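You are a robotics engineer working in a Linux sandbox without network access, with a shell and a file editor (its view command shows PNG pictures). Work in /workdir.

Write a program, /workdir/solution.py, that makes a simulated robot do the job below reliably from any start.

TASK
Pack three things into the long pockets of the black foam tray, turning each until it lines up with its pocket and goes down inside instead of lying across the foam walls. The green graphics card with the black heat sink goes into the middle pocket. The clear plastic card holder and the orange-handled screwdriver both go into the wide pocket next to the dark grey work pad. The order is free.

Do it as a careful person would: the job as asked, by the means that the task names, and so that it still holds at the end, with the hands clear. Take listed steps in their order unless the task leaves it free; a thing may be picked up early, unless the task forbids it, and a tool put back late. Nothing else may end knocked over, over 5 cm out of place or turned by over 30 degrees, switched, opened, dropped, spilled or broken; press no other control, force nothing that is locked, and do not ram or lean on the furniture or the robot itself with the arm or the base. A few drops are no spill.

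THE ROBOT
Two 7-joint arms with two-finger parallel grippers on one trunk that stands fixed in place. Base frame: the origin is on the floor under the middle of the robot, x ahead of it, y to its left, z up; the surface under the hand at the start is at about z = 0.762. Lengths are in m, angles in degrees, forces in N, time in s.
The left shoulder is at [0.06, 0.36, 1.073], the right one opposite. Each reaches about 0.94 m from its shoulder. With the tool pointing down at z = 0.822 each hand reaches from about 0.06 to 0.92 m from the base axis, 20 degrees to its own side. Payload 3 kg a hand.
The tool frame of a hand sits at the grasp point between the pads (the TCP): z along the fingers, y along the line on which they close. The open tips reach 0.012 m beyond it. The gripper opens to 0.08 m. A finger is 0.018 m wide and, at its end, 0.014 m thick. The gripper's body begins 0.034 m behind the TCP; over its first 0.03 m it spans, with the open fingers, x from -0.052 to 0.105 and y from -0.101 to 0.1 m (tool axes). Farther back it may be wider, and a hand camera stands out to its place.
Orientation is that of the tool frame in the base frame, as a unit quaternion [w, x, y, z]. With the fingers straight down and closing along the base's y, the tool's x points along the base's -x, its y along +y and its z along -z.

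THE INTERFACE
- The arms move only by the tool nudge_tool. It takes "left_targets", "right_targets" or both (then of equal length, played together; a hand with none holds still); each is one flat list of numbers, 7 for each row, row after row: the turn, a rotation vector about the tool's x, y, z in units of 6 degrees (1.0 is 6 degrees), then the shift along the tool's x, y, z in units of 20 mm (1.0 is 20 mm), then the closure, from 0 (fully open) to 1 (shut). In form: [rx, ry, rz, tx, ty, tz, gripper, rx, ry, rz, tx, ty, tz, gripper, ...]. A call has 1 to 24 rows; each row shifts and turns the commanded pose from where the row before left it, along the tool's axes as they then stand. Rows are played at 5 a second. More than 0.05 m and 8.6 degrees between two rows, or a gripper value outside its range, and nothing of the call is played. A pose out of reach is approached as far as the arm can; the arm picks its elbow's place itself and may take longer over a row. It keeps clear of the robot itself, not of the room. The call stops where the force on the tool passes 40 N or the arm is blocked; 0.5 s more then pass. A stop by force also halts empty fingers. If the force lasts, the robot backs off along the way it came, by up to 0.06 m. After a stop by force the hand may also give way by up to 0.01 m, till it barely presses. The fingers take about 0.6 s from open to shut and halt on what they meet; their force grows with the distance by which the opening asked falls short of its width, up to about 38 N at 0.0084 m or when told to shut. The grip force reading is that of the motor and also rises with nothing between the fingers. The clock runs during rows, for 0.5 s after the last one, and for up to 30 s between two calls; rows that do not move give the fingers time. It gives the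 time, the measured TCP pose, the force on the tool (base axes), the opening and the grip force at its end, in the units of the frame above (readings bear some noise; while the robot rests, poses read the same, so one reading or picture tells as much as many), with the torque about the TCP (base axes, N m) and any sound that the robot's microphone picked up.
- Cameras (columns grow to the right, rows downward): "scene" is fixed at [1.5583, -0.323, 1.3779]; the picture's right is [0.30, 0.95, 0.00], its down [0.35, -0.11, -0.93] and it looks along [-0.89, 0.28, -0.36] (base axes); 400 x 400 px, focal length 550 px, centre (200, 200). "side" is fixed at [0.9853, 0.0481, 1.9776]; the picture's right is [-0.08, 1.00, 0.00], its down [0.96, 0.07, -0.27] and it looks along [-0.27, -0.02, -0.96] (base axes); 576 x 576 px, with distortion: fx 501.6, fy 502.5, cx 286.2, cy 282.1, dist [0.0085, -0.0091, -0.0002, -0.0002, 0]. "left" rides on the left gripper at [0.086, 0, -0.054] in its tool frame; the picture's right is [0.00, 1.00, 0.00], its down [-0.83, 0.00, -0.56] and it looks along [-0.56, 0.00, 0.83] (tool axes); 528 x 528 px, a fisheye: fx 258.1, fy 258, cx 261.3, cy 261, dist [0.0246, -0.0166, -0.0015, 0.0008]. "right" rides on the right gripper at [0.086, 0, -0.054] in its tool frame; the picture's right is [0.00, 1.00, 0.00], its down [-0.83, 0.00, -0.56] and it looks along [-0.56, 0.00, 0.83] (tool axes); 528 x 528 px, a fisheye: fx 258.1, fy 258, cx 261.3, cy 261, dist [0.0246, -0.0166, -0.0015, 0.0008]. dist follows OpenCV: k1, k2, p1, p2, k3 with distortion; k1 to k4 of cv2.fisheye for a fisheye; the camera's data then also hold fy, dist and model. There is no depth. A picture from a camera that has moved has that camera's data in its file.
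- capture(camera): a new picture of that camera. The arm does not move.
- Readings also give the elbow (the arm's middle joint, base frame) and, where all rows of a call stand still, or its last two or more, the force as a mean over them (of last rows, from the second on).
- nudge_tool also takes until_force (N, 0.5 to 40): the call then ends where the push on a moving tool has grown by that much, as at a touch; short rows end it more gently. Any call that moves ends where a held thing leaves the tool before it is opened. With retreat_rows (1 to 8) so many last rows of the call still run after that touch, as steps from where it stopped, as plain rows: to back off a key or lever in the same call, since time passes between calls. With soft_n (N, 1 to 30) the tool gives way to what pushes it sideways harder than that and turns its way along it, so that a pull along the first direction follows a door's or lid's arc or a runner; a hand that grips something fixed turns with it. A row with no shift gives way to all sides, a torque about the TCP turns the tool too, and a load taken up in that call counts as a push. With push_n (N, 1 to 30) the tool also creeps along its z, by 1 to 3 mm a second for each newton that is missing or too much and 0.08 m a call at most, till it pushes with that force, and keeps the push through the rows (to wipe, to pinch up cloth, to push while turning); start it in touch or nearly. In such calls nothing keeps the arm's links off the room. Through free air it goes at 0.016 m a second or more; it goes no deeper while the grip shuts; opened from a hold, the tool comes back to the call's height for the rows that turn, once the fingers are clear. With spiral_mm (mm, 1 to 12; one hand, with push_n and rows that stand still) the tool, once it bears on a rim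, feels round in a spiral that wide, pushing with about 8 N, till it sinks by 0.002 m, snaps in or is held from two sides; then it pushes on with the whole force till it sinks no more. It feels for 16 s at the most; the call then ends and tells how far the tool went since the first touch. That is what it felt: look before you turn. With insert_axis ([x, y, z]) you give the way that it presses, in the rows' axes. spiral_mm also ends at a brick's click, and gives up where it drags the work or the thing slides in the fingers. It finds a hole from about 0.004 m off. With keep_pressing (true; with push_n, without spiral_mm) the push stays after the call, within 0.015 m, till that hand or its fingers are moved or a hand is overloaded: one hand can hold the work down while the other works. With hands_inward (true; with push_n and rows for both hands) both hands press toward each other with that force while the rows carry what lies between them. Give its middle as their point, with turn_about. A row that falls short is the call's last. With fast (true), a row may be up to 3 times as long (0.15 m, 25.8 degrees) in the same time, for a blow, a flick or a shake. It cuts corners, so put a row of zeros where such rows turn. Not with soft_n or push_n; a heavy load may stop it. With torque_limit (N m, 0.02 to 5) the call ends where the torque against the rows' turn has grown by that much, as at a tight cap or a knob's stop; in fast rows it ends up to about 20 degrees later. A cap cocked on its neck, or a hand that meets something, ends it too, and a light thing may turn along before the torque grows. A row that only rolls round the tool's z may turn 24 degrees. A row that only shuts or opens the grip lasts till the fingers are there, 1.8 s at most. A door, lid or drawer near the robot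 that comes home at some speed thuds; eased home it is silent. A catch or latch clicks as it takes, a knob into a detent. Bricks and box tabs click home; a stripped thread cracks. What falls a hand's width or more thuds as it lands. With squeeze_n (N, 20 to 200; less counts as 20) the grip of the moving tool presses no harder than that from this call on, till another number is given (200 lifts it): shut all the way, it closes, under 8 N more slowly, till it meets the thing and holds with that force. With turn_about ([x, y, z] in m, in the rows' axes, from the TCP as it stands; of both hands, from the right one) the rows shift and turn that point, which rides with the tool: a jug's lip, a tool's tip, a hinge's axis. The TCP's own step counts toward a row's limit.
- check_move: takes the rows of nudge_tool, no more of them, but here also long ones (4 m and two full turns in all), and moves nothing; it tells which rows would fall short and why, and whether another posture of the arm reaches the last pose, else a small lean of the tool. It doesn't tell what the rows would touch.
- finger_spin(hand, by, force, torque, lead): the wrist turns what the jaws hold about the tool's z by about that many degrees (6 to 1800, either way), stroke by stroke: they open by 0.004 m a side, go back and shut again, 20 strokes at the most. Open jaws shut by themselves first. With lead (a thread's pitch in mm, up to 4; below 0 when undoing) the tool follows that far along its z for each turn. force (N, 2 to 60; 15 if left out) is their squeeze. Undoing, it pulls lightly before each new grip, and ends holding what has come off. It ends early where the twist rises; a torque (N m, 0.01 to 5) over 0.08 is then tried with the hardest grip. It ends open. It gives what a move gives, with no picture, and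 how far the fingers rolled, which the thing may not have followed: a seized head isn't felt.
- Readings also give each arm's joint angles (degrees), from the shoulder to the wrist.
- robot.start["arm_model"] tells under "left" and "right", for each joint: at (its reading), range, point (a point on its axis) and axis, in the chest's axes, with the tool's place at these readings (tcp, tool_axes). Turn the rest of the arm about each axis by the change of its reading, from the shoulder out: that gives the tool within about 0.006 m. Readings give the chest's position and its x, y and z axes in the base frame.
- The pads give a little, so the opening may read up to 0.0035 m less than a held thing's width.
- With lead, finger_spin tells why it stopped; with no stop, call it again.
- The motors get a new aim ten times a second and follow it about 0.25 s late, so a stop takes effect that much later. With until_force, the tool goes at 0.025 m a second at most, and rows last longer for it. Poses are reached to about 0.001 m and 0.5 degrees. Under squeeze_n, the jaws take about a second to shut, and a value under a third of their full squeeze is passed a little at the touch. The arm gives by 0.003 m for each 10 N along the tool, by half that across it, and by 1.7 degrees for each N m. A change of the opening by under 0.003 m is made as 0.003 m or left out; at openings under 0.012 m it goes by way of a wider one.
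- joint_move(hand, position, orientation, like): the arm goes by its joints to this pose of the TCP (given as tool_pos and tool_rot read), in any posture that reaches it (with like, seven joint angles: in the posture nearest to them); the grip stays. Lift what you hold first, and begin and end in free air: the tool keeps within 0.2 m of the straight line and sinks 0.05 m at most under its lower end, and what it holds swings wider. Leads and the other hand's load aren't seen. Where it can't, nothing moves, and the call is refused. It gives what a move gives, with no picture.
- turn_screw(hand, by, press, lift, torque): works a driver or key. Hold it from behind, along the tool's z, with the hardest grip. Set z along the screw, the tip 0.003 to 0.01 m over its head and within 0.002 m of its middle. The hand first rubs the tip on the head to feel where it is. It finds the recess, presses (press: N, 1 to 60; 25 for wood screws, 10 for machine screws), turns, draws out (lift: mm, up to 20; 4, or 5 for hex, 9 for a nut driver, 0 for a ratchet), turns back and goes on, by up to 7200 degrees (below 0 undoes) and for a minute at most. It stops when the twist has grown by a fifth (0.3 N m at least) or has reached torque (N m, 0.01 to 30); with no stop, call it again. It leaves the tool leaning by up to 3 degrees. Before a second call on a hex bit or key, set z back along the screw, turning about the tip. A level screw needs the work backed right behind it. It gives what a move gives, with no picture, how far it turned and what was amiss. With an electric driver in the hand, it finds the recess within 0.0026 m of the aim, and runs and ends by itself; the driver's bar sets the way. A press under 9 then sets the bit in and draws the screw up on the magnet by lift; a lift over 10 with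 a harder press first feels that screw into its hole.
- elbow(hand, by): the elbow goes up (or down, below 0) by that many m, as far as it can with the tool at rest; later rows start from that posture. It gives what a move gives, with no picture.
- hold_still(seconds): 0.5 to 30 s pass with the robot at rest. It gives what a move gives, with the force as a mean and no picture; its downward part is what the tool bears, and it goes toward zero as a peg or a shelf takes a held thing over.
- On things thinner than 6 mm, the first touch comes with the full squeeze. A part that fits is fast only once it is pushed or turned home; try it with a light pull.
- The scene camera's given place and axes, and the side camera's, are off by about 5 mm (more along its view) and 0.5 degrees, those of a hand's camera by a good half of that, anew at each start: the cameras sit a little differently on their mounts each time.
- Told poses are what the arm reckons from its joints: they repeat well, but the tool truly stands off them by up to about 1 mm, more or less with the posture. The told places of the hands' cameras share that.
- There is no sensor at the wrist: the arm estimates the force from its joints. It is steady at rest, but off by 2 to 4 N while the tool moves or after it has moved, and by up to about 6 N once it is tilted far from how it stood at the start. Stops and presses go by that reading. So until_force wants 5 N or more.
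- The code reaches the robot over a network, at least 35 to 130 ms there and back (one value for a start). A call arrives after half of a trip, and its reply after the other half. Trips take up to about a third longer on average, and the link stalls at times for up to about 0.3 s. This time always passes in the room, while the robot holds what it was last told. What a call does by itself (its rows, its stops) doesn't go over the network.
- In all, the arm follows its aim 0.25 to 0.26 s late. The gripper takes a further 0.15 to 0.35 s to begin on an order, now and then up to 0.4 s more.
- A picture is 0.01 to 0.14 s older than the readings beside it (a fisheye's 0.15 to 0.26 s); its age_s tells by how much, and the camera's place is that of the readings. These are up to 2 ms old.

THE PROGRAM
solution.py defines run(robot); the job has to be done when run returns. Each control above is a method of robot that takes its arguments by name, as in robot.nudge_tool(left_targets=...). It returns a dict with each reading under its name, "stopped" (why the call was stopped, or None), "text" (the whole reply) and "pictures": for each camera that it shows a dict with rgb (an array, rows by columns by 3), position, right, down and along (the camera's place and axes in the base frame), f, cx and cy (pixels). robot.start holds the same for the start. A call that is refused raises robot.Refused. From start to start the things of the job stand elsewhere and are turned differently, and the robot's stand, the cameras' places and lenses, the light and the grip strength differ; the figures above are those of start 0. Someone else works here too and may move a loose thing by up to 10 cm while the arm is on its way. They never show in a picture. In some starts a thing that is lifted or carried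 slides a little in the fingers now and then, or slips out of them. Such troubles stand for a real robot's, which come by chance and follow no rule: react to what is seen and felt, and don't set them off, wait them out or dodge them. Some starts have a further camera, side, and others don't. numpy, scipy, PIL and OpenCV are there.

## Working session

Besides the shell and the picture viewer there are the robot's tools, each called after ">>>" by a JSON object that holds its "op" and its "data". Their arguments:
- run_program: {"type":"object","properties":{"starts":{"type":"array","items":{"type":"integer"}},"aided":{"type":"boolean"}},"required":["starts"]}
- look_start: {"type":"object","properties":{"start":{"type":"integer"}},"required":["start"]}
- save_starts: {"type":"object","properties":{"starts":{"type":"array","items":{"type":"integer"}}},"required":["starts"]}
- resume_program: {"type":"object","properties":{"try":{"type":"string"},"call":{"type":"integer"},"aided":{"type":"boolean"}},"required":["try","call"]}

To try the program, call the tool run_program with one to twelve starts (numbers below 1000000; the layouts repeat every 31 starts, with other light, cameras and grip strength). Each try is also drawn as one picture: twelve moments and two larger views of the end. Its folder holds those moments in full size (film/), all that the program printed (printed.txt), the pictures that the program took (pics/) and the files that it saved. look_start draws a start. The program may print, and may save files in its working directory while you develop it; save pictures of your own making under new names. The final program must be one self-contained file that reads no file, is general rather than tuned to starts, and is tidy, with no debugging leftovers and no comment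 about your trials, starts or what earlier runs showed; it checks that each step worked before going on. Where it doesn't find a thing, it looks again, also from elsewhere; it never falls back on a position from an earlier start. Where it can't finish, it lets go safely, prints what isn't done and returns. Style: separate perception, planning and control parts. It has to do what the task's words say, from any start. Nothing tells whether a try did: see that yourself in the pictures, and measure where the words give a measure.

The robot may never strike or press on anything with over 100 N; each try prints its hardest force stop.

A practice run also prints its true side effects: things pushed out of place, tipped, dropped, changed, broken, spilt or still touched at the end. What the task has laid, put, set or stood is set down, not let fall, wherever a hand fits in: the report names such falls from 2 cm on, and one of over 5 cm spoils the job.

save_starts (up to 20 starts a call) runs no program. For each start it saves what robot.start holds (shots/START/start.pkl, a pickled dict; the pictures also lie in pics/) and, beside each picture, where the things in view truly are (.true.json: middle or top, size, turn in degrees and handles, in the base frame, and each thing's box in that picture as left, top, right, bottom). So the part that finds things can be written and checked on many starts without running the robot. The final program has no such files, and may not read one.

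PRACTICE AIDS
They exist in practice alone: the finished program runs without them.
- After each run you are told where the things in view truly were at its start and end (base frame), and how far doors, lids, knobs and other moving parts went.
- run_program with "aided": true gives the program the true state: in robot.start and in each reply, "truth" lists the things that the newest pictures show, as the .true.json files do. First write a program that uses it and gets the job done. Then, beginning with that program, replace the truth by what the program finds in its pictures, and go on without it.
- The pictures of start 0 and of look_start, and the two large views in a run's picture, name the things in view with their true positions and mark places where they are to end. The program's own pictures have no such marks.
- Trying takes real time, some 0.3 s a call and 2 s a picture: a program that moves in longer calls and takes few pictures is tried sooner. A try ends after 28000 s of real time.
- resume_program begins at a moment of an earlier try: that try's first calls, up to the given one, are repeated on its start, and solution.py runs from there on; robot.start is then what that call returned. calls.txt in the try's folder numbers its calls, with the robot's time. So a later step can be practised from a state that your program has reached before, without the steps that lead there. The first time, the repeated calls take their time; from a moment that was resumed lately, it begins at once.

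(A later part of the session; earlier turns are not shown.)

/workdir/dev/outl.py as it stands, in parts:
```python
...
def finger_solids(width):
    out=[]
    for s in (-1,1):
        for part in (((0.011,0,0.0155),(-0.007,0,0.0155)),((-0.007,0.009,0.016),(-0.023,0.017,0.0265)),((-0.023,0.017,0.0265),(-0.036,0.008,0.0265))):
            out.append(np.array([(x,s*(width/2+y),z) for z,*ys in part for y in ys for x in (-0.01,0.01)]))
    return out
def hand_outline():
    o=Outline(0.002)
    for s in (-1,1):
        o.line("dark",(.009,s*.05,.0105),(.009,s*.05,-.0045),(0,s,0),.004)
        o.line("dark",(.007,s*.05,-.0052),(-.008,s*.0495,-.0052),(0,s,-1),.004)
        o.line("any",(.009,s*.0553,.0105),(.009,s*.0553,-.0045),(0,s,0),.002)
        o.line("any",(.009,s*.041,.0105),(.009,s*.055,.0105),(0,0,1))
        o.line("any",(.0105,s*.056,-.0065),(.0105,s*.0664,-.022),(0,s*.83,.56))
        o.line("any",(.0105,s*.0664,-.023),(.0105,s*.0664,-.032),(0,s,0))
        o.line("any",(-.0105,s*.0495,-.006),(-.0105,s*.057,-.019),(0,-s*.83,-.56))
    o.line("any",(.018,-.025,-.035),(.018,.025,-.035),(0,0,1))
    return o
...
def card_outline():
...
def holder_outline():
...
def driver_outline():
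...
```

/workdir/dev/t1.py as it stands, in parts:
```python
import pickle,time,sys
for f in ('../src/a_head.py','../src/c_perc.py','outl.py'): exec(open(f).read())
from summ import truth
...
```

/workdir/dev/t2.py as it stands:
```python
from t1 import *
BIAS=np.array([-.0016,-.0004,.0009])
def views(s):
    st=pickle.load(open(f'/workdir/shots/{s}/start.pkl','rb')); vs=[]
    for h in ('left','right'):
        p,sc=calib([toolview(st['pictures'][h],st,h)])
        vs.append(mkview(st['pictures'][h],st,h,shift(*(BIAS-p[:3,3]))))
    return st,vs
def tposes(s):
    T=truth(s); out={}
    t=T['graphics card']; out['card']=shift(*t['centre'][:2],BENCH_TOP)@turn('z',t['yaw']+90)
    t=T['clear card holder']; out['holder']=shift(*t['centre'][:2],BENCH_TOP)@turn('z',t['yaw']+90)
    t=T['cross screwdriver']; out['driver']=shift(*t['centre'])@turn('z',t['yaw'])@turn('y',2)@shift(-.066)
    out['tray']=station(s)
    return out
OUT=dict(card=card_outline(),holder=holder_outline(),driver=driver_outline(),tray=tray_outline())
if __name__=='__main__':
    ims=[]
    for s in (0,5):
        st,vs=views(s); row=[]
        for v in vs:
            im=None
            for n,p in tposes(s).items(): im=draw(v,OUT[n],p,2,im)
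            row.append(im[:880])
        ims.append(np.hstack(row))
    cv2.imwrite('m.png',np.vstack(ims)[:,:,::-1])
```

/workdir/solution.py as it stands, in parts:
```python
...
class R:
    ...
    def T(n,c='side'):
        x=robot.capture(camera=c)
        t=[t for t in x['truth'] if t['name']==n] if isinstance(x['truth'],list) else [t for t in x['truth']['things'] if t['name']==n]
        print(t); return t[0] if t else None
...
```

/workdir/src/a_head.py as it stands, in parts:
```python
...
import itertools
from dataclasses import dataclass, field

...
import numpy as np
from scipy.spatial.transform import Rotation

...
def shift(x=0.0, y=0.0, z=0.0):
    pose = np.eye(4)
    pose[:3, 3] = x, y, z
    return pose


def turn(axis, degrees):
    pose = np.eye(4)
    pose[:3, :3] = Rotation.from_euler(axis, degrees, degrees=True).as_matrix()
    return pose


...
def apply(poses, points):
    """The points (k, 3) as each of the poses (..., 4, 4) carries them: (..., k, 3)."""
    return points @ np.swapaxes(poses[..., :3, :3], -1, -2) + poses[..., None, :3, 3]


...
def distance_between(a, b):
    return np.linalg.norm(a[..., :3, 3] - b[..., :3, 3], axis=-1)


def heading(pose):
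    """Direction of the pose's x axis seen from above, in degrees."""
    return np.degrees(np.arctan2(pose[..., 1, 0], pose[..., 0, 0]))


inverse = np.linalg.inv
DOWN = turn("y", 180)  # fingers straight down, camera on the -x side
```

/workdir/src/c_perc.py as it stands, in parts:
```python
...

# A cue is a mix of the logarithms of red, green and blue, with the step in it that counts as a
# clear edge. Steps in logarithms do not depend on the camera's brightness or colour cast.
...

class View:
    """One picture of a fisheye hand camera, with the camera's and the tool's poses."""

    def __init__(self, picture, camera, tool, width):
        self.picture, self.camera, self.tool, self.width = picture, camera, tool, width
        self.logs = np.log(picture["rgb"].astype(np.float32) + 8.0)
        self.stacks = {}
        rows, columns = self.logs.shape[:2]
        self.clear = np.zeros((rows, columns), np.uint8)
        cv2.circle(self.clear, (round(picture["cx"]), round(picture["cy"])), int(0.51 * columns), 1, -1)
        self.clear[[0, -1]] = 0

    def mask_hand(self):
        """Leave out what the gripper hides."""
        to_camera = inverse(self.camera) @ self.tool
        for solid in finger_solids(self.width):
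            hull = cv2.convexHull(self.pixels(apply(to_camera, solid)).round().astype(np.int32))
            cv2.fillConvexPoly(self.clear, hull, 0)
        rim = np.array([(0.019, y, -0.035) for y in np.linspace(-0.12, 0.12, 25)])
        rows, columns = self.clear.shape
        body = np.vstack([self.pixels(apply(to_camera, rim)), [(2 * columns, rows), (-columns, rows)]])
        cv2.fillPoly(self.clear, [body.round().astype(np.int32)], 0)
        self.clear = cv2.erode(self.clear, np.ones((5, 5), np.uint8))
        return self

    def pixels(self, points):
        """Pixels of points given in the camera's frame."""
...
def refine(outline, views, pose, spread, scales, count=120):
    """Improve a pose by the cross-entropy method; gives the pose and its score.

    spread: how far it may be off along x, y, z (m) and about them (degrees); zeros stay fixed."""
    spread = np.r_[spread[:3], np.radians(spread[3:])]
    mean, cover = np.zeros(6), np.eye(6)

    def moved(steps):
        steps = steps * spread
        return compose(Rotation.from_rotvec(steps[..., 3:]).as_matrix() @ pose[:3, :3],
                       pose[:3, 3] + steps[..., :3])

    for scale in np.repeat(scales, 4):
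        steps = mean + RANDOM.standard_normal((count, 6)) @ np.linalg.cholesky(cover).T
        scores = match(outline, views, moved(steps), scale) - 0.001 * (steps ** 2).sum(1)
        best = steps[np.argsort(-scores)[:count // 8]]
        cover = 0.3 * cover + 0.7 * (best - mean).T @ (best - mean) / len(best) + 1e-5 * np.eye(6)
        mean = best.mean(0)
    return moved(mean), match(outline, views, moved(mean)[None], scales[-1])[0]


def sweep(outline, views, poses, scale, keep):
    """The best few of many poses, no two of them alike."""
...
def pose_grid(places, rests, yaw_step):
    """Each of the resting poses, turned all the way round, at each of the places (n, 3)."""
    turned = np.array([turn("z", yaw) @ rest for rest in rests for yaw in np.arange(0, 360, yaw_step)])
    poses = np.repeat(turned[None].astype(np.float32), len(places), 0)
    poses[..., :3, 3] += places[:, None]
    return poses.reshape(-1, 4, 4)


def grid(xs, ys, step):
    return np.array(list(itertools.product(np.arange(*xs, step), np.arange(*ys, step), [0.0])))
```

View /workdir/dev/m.png

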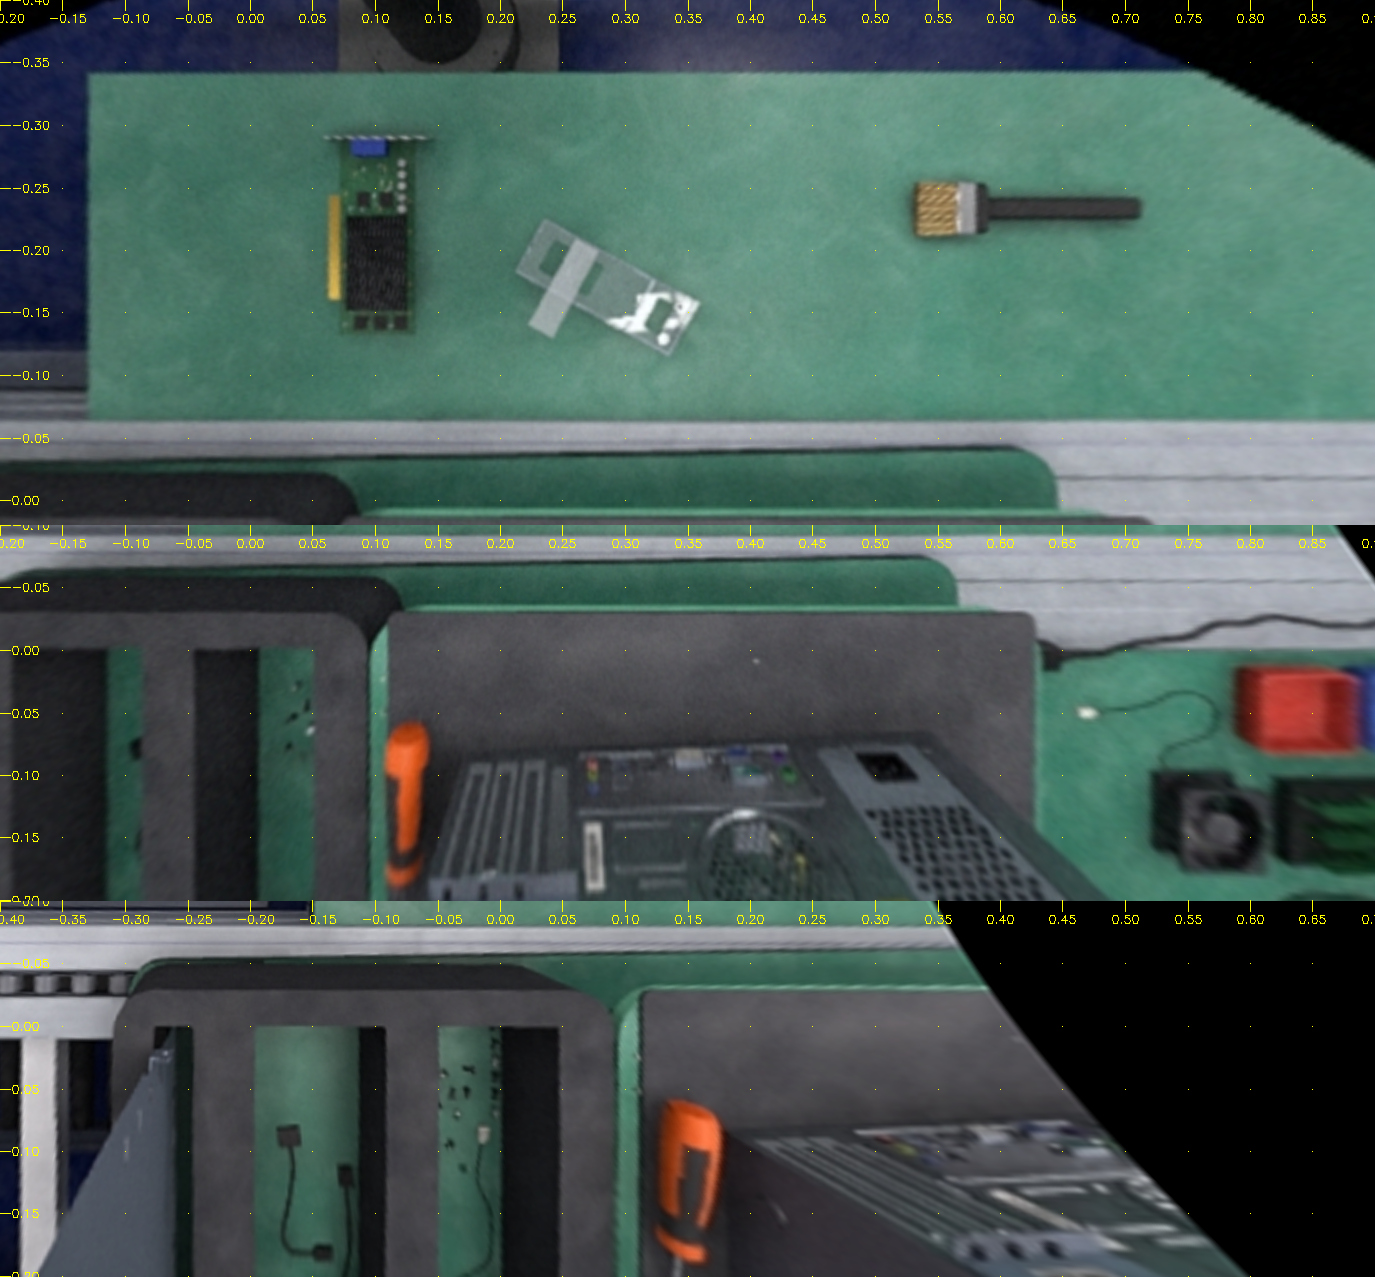

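```bash
cd /workdir; cat > src/b_shapes.py <<'E'


# ======================================================================================
# Shapes
# ======================================================================================

BENCH_TOP, POCKET_FLOOR, FOAM_TOP, PAD_TOP = 0.762, 0.777, 0.8556, 0.8575
POCKET_LENGTH = 0.537
WIDE_POCKET, MIDDLE_POCKET = (-0.0485, 0.0485), (-0.196, -0.090)
BENCH = (-0.342, -0.063), (-0.129, 0.95)
WORK_AREA = (-0.4, 0.6), (-0.35, 0.9)

# The work station as blocks (x span, y span, top, turn); later ones replace earlier ones.
STATION = [((-0.063, 0.7), (-0.9, 1.2), 0.765, 0),  # conveyor
           (*BENCH, BENCH_TOP, 0),
           ((-0.045, 0.58), (-0.32, 0.65), POCKET_FLOOR, 0),  # pallet
           ((-0.03, 0.565), (-0.307, 0.106), FOAM_TOP, 0),
           ((0.0, POCKET_LENGTH), WIDE_POCKET, POCKET_FLOOR, 0),
           ((0.0, POCKET_LENGTH), MIDDLE_POCKET, POCKET_FLOOR, 0),
           ((-0.033, 0.58), (0.106, 0.635), PAD_TOP, 0),
           ((0.0, 0.6), (0.635, 1.2), 0.9, 0),  # parts bins
           ((0.085, 0.5), (0.167, 0.55), 1.04, 3),  # computer case
           ((0.015, 0.375), (-0.30, -0.26), 1.095, 0)]  # its side panel

OPEN = 0.08
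# Blocks of the gripper in the tool frame: its body, a bracket and the camera.
HAND_BLOCKS = [((-0.016, 0.016), (-0.098, 0.098), (-0.040, -0.034)),
               ((-0.020, 0.020), (-0.102, 0.102), (-0.115, -0.040)),
               ((-0.052, -0.020), (-0.018, 0.018), (-0.082, -0.045)),
               ((0.070, 0.105), (-0.016, 0.016), (-0.085, -0.050))]
# Sections of a finger: z, and how far its inner and outer sides lie outside the opening.
FINGER = np.array([(0.011, 0.0, 0.0145), (-0.005, 0.0, 0.015), (-0.022, 0.016, 0.026), (-0.035, 0.008, 0.026)])


def steps(span, spacing):
    return np.linspace(*span, 1 + int(np.ceil(abs(span[1] - span[0]) / spacing)))


def block(xs, ys, zs, spacing, faces=False):
    """Points on the edges of a block, or all over its faces."""
    points = np.array(list(itertools.product(*(steps(span, spacing) for span in (xs, ys, zs)))))
    at_ends = np.isclose(points[:, :, None], np.array([xs, ys, zs])).any(2).sum(1)
    return points[at_ends >= (1 if faces else 2)]


def finger_sections(width):
    """Corners of the fingers' sections: (finger, section, corner, 3)."""
    return np.array([[[(x, side * (width / 2 + y), z) for x in (-0.009, 0.009) for y in ys]
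                      for z, *ys in FINGER] for side in (-1, 1)])


HAND_BODY = np.vstack([block(*spans, 0.01) for spans in HAND_BLOCKS[:1] + HAND_BLOCKS[2:]]
                      + [block(*HAND_BLOCKS[1], 0.015)])


def hand_points(width):
    sections = finger_sections(width)
    between = (sections[:, 1:] + sections[:, :-1]) / 2
    return np.vstack([HAND_BODY, sections.reshape(-1, 3), between.reshape(-1, 3)])


# A cue is a mix of the logarithms of red, green and blue, with the step in it that counts as a
# clear edge. Steps in logarithms do not depend on the camera's brightness or colour cast.
CUES = {"pale": ((1.0, 0.0, 0.0), 0.12), "dark": ((0.0, -1.0, 0.0), 0.3),
        "green": ((-0.8, 1.0, -0.2), 0.15), "warm": ((1.0, 0.0, -1.0), 0.5),
        "blue": ((-0.4, -0.6, 1.0), 0.3), "foam": ((1.0, -0.5, 0.0), 0.15),
        "any": ((0.2, 0.6, 0.2), 0.2)}


class Outline:
    """Points on the edges that a thing shows, each with its outward direction and its cue."""

    def __init__(self, spacing, round_about_x=False):
        self.spacing, self.round_about_x = spacing, round_about_x
        self.points, self.normals = np.zeros((0, 3)), np.zeros((0, 3))
        self.depths, self.cues = np.zeros(0), np.zeros(0, int)

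    def line(self, cue, a, b, normal, depth=1.0):
        """An edge from a to b; the cue is higher for as far as `depth` inside it."""
        count = max(1, round(np.linalg.norm(np.subtract(b, a)) / self.spacing))
        along = (np.arange(count)[:, None] + 0.5) / count
        self.points = np.vstack([self.points, a + along * np.subtract(b, a)])
        self.normals = np.vstack([self.normals, [np.divide(normal, np.linalg.norm(normal))] * count])
        self.depths = np.append(self.depths, [depth] * count)
        self.cues = np.append(self.cues, [list(CUES).index(cue)] * count)
        return self

    def box(self, cue, xs, ys, z, depth=None, hole=False):
        """The four edges of a level rectangle."""
        sign = -1 if hole else 1
        depth = min(np.ptp(xs), np.ptp(ys)) / 2 if depth is None else depth
        for end, side in enumerate((-sign, sign)):
            self.line(cue, (xs[end], ys[0], z), (xs[end], ys[1], z), (side, 0, 0), depth)
            self.line(cue, (xs[0], ys[end], z), (xs[1], ys[end], z), (0, side, 0), depth)
        return self


def fingers_outline():
    """The open fingers, as their own camera sees them."""
    outline = Outline(0.002).line("any", (0.0164, -0.025, -0.0341), (0.0164, 0.025, -0.0341), (0, 0, 1))
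    for s in (-1, 1):
        for cue, a, b, normal, depth in (
                ("dark", (0.009, 0.05, 0.0105), (0.009, 0.05, -0.0045), (0, 1, 0), 0.004),
                ("dark", (0.007, 0.05, -0.0052), (-0.008, 0.0495, -0.0052), (0, 1, -1), 0.004),
                ("any", (0.009, 0.0553, 0.0105), (0.009, 0.0553, -0.0045), (0, 1, 0), 0.002),
                ("any", (0.009, 0.041, 0.0105), (0.009, 0.055, 0.0105), (0, 0, 1), 1),
                ("any", (0.0105, 0.056, -0.0065), (0.0105, 0.0664, -0.022), (0, 0.83, 0.56), 1),
                ("any", (0.0105, 0.0664, -0.023), (0.0105, 0.0664, -0.032), (0, 1, 0), 1),
                ("any", (-0.0105, 0.0495, -0.006), (-0.0105, 0.057, -0.019), (0, -0.83, -0.56), 1)):
            a, b, normal = np.multiply([a, b, normal], (1, s, 1))
            outline.line(cue, a + (-0.0016, 0, 0.0009), b + (-0.0016, 0, 0.0009), normal, depth)
    return outline


def tray_outline():
    outline = Outline(0.015)
    for ys in (WIDE_POCKET, MIDDLE_POCKET):
        outline.box("foam", (0, POCKET_LENGTH), ys, FOAM_TOP, depth=0.02, hole=True)
        outline.line("foam", (0, ys[0], FOAM_TOP), (0, ys[1], FOAM_TOP), (1, 0, 0), 0.015)
    outline.line("foam", (-0.03, -0.26, FOAM_TOP), (-0.03, 0.05, FOAM_TOP), (-1, 0, 0), 0.015)
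    outline.line("foam", (0, -0.245, FOAM_TOP), (0.15, -0.245, FOAM_TOP), (0, -1, 0), 0.02)
    outline.line("green", (-0.03, 0.12, PAD_TOP), (-0.03, 0.4, PAD_TOP), (1, 0, 0), 0.003)
    return outline.line("green", (0, 0.11, PAD_TOP), (0.4, 0.11, PAD_TOP), (0, 1, 0), 0.008)


@dataclass(eq=False)
class Grasp:
    pose: np.ndarray  # of the tool, in the thing's frame
    width: float
    opening: float
    cost: float


@dataclass(eq=False)
class Thing:
    """A thing of the job. Its x axis runs along its length."""
    name: str
    pocket: tuple
    outline: Outline
    skin: np.ndarray  # points all over it
    middle: np.ndarray  # of its mass
    rests: list  # its poses on a level surface at z = 0, the usual one first
    grasps: list
    swings: tuple = (0,)  # by how many degrees it may be let turn between the pads

    def __post_init__(self):
        self.frame = self.skin[np.unique(np.round(self.skin / 0.009), axis=0, return_index=True)[1]]
        self.frame = np.vstack([self.frame, self.skin[ConvexHull(self.skin).vertices]])
        self.rests = [shift(z=-apply(rest, self.skin)[:, 2].min()) @ rest for rest in self.rests]
        self.grasps = [grasp for grasp in self.grasps if self.clears_hand(grasp)]
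        self.grasps += [replace(grasp, pose=grasp.pose @ turn("z", 180)) for grasp in self.grasps]

    def clears_hand(self, grasp):
        points = apply(inverse(grasp.pose), self.skin)
        return not any(((points > low - 0.002) & (points < high + 0.002)).all(1).any()
                       for low, high in np.transpose(HAND_BLOCKS, (0, 2, 1)))


def graphics_card():
    sink = (-0.014, 0.060), (-0.026, 0.020)
    outline = Outline(0.005).box("dark", *sink, 0.013)
    outline.box("warm", (-0.030, 0.050), (-0.042, -0.034), 0.002)
    outline.box("blue", (-0.076, -0.062), (-0.0205, 0.0075), 0.013)
    outline.line("any", (-0.075, 0.027, 0.002), (0.078, 0.027, 0.002), (0, 1, 0), 0.003)
    outline.line("any", (0.078, -0.034, 0.002), (0.078, 0.027, 0.002), (1, 0, 0), 0.003)
    outline.line("any", (-0.075, -0.034, 0.002), (-0.032, -0.034, 0.002), (0, -1, 0))
    outline.line("pale", (-0.0775, -0.0425, 0.015), (-0.0775, 0.0425, 0.015), (-1, 0, 0), 0)
    skin = np.vstack([block(*spans, 0.003, faces=True) for spans in (
        ((-0.078, 0.078), (-0.034, 0.027), (0, 0.003)), ((-0.03, 0.05), (-0.042, -0.034), (0, 0.003)),
        (*sink, (0.003, 0.014)), ((-0.079, -0.077), (-0.0425, 0.0425), (0, 0.015)))])
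    grasps = [Grasp(shift(x, -0.003, 0.0165) @ turn("y", lean) @ turn("x", roll) @ DOWN, 0.046, 0.062,
                    abs(x - 0.02) / 0.03 + (lean / 20) ** 2 + abs(roll) / 5)
              for x in (0.0, 0.02, 0.04) for lean in range(-32, 33, 8) for roll in (-6, 0, 6)]
    return Thing("graphics card", MIDDLE_POCKET, outline, skin, np.array([0.005, -0.003, 0.006]),
                 [np.eye(4)], grasps)


def card_holder():
    """A plate with a rim, and a V-shaped spring strip that stands out over one side."""
    plate, strip = ((-0.0685, 0.0685), (-0.012, 0.0355)), (-0.0392, -0.019)
    tip, ends = (-0.038, 0.044), ((0.033, 0.031), (0.033, 0.005))
    outline = Outline(0.005).box("pale", *plate, 0.0095, depth=0.0007)
    outline.line("pale", (0.031, -0.012, 0.0095), (0.031, 0.0355, 0.0095), (1, 0, 0), 0)
    outline.line("pale", (strip[0], *tip), (strip[1], *tip), (0, -1, 0))
    for xs in ((-0.0535, -0.04), (0.04, 0.0535)):
        outline.box("pale", xs, (-0.002, 0.0255), 0.002, hole=True)
    for (x, side), end in itertools.product(zip(strip, (-1, 1)), ends):
        outline.line("pale", (x, *tip), (x, *end), (side, 0, 0), 0.01)
    skin = np.vstack([block(*plate, (0, 0.01), 0.003, faces=True)]
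                     + [np.linspace((x, *tip), (x, *end), 25) for x in steps(strip, 0.003) for end in ends])
    leans = list(itertools.product(range(-40, 41, 8), (-6, 0, 6)))
    grasps = [Grasp(shift(-0.029, -0.008, 0.035) @ turn("z", 90) @ turn("y", lean) @ turn("x", roll) @ DOWN,
                    0.02, 0.045, (lean / 25) ** 2 + abs(roll) / 5) for lean, roll in leans]
    grasps += [Grasp(shift(0.012, 0.012, 0.0135) @ turn("y", lean) @ turn("x", roll) @ DOWN,
                     0.0475, 0.068, 0.4 + (lean / 25) ** 2 + abs(roll) / 5) for lean, roll in leans]
    return Thing("card holder", WIDE_POCKET, outline, skin, np.array([0.0, 0.01, 0.008]), [np.eye(4)], grasps)


def screwdriver():
    """Its origin is the middle of the handle, its x axis points to the tip."""
    profile = ((-0.055, 0.0115), (-0.053, 0.0135), (-0.043, 0.0158), (-0.015, 0.016), (0.005, 0.015),
               (0.023, 0.0128), (0.043, 0.0135), (0.053, 0.0135), (0.054, 0.003), (0.187, 0.003))
    outline = Outline(0.004, round_about_x=True)
    for s in (-1, 1):
        for (x0, r0), (x1, r1) in zip(profile[1:5], profile[2:6]):
            outline.line("warm", (x0, s * r0, 0), (x1, s * r1, 0), (0, s, 0), 0.006)
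        outline.line("warm", (0.043, s * 0.0135, 0), (0.052, s * 0.0135, 0), (0, s, 0), 0.01)
        outline.line("warm", (-0.055, s * 0.011, -0.006), (-0.055, 0, -0.0125), (-1, 0, -0.5), 0.01)
        outline.line("warm", (0.053, s * 0.011, 0.007), (0.053, 0, 0.013), (1, 0, 0.5), 0.004)
        outline.line("warm", (0.042, s * 0.01, -0.007), (0.042, 0, -0.0125), (-1, 0, 0), 0.004)
    outline.line("any", (0.06, 0.003, 0), (0.1, 0.003, 0), (0, 1, 0), 0.003)
    outline.line("any", (0.1, -0.003, 0), (0.14, -0.003, 0), (0, -1, 0), 0.003)
    xs = steps((-0.055, 0.187), 0.003)
    skin = np.array([(x, r * np.cos(a), r * np.sin(a)) for x, r in zip(xs, np.interp(xs, *zip(*profile)))
                     for a in np.radians(np.arange(0, 360, 30 if r > 0.005 else 90))])
    grasps = [Grasp(shift(x) @ turn("z", skew) @ turn("x", roll) @ turn("y", -lean) @ DOWN @ shift(z=-0.003),
                    0.031, opening, cost + (0.06 - opening) * 50 + (lean / 45) ** 2 + (skew / 9) ** 2 + (roll / 12) ** 2)
              for x, cost in ((-0.04, 2.0), (-0.035, 1.0), (-0.03, 0.5), (-0.01, 0.0))
              for lean in (0, 15, 30, 38, 45, 52) for skew in (-8, 0, 4, 8, 12)
              for roll in (-20, -8, 0, 4, 8, 20) for opening in (0.043, 0.06)]
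    return Thing("screwdriver", WIDE_POCKET, outline, skin, np.array([0.015, 0.0, 0.0]), [turn("y", 3)],
                 grasps, swings=(0, 10, 20, 30, 40))
E
python - <<'E'
s=open('/workdir/src/a_head.py').read()
s=s.replace("from dataclasses import dataclass, field","from dataclasses import dataclass, replace").replace("from scipy.spatial.transform","from scipy.spatial import ConvexHull\nfrom scipy.spatial.transform")
open('/workdir/src/a_head.py','w').write(s)
s=open('/workdir/src/c_perc.py').read()
a=s.index("# A cue is a mix"); b=s.index("class View:")
s=s[:a]+s[b:]
s=s.replace("""        for solid in finger_solids(self.width):
            hull = cv2.convexHull(self.pixels(apply(to_camera, solid)).round().astype(np.int32))
            cv2.fillConvexPoly(self.clear, hull, 0)
""","""        for sections in finger_sections(self.width):
            for part in np.hstack([sections[1:], sections[:-1]]):
                hull = cv2.convexHull(self.pixels(apply(to_camera, part)).round().astype(np.int32))
                cv2.fillConvexPoly(self.clear, hull, 0)
""").replace("np.ones((5, 5), np.uint8)","np.ones((9, 9), np.uint8)").replace("0.51 * columns","0.535 * columns")
s=s.replace("def moved(steps):\n        steps = steps * spread","def moved(trials):\n        trials = trials * spread").replace("steps[..., 3:]","trials[..., 3:]").replace("steps[..., :3]","trials[..., :3]").replace("steps = mean +","trials = mean +").replace("moved(steps), scale) - 0.001 * (steps ** 2)","moved(trials), scale) - 0.001 * (trials ** 2)").replace("best = steps[","best = trials[")
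open('/workdir/src/c_perc.py','w').write(s)
E
cd dev; python - <<'E'
s=open('t1.py').read()
s=s.replace("for f in ('../src/a_head.py','../src/c_perc.py','outl.py'): exec(open(f).read())","import glob\nexec(compile(''.join(open(f).read() for f in sorted(glob.glob('/workdir/src/*.py'))),'all','exec'))").replace('hand_outline','fingers_outline')
s=s[:s.index("if __name__")]
open('t1.py','w').write(s)
s=open('t2.py').read()
s=s.replace("BIAS=np.array([-.0016,-.0004,.0009])","BIAS=np.zeros(3)").replace("OUT=dict(card=card_outline(),holder=holder_outline(),driver=driver_outline(),tray=tray_outline())","TH=dict(card=graphics_card(),holder=card_holder(),driver=screwdriver()); OUT={k:t.outline for k,t in TH.items()}; OUT['tray']=tray_outline()\nnp.set_printoptions(precision=2,suppress=True,linewidth=170)\ndef err(a,b):\n    d=inverse(b)@a; return np.r_[d[:3,3]*1000,np.degrees(Rotation.from_matrix(d[:3,:3]).as_rotvec())]")
open('t2.py','w').write(s)
E
cat > t3.py <<'E'
from t2 import *
print({k:(len(t.grasps),len(t.skin),len(t.frame)) for k,t in TH.items()},len(hand_points(.04)))
E_={k:[] for k in OUT}
for s in range(0,40):
    st,vs=views(s); T=tposes(s)
    t0=time.time()
    poses=pose_grid(grid((0.4,1.0),(-0.45,0.35),0.016),[np.eye(4)],3); poses=poses[np.abs(heading(poses))<=90]
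    c=[refine(OUT['tray'],vs,p,(.01,.01,0,0,0,2),(.01,.005,.003,.002)) for p in sweep(OUT['tray'],vs,poses,.012,4)]
    c.sort(key=lambda x:-x[1]); e=err(c[0][0],T['tray']); others=[x[1] for x in c if distance_between(x[0],c[0][0])>.01]
    E_['tray'].append(np.r_[e,c[0][1],max(others+[0]),time.time()-t0])
    for k in TH:
        p,sc=refine(OUT[k],vs,T[k],(.004,.004,0,0,0,3),(.004,.002,.0015)); E_[k].append(np.r_[err(p,T[k]),sc])
for k,e in E_.items():
    e=np.array(e); print(k,'\n mean',e.mean(0),'\n std',e.std(0),'\n min',e.min(0),'\n max',e.max(0))
E
time python t3.py
```

```text
{'card': (150, 4046, 291), 'holder': (112, 2370, 267), 'driver': (2644, 624, 244)} 328
card 
 mean [-1.23 -2.41  0.    0.    0.    0.24  0.34] 
 std [1.8  1.82 0.   0.   0.   0.61 0.05] 
 min [-6.09 -6.22  0.    0.    0.   -0.84  0.26] 
 max [1.83 1.46 0.   0.   0.   1.7  0.5 ]
holder 
 mean [-0.51  1.52  0.    0.    0.    0.07  0.41] 
 std [2.16 2.69 0.   0.   0.   0.47 0.08] 
 min [-6.92 -3.77  0.    0.    0.   -0.9   0.26] 
 max [3.82 7.9  0.   0.   0.   0.85 0.63]
driver 
 mean [ 4.23  0.36  0.15  0.06  0.   -1.8   0.48] 
 std [1.76 2.41 0.06 0.05 0.   1.35 0.06] 
 min [ 0.76 -5.4   0.03 -0.05 -0.   -4.52  0.31] 
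 max [8.84 7.27 0.31 0.16 0.   1.52 0.61]
tray 
 mean [-1.27 -1.63  0.    0.    0.    0.06  0.6   0.47  1.42] 
 std [4.39 1.75 0.   0.   0.   0.21 0.06 0.04 0.1 ] 
 min [-19.16  -5.79   0.     0.     0.    -0.35   0.46   0.36   1.2 ] 
 max [2.44 2.09 0.   0.   0.   0.57 0.7  0.61 1.59]
real	1m5.792s
user	0m57.174s
sys	0m9.237s
```

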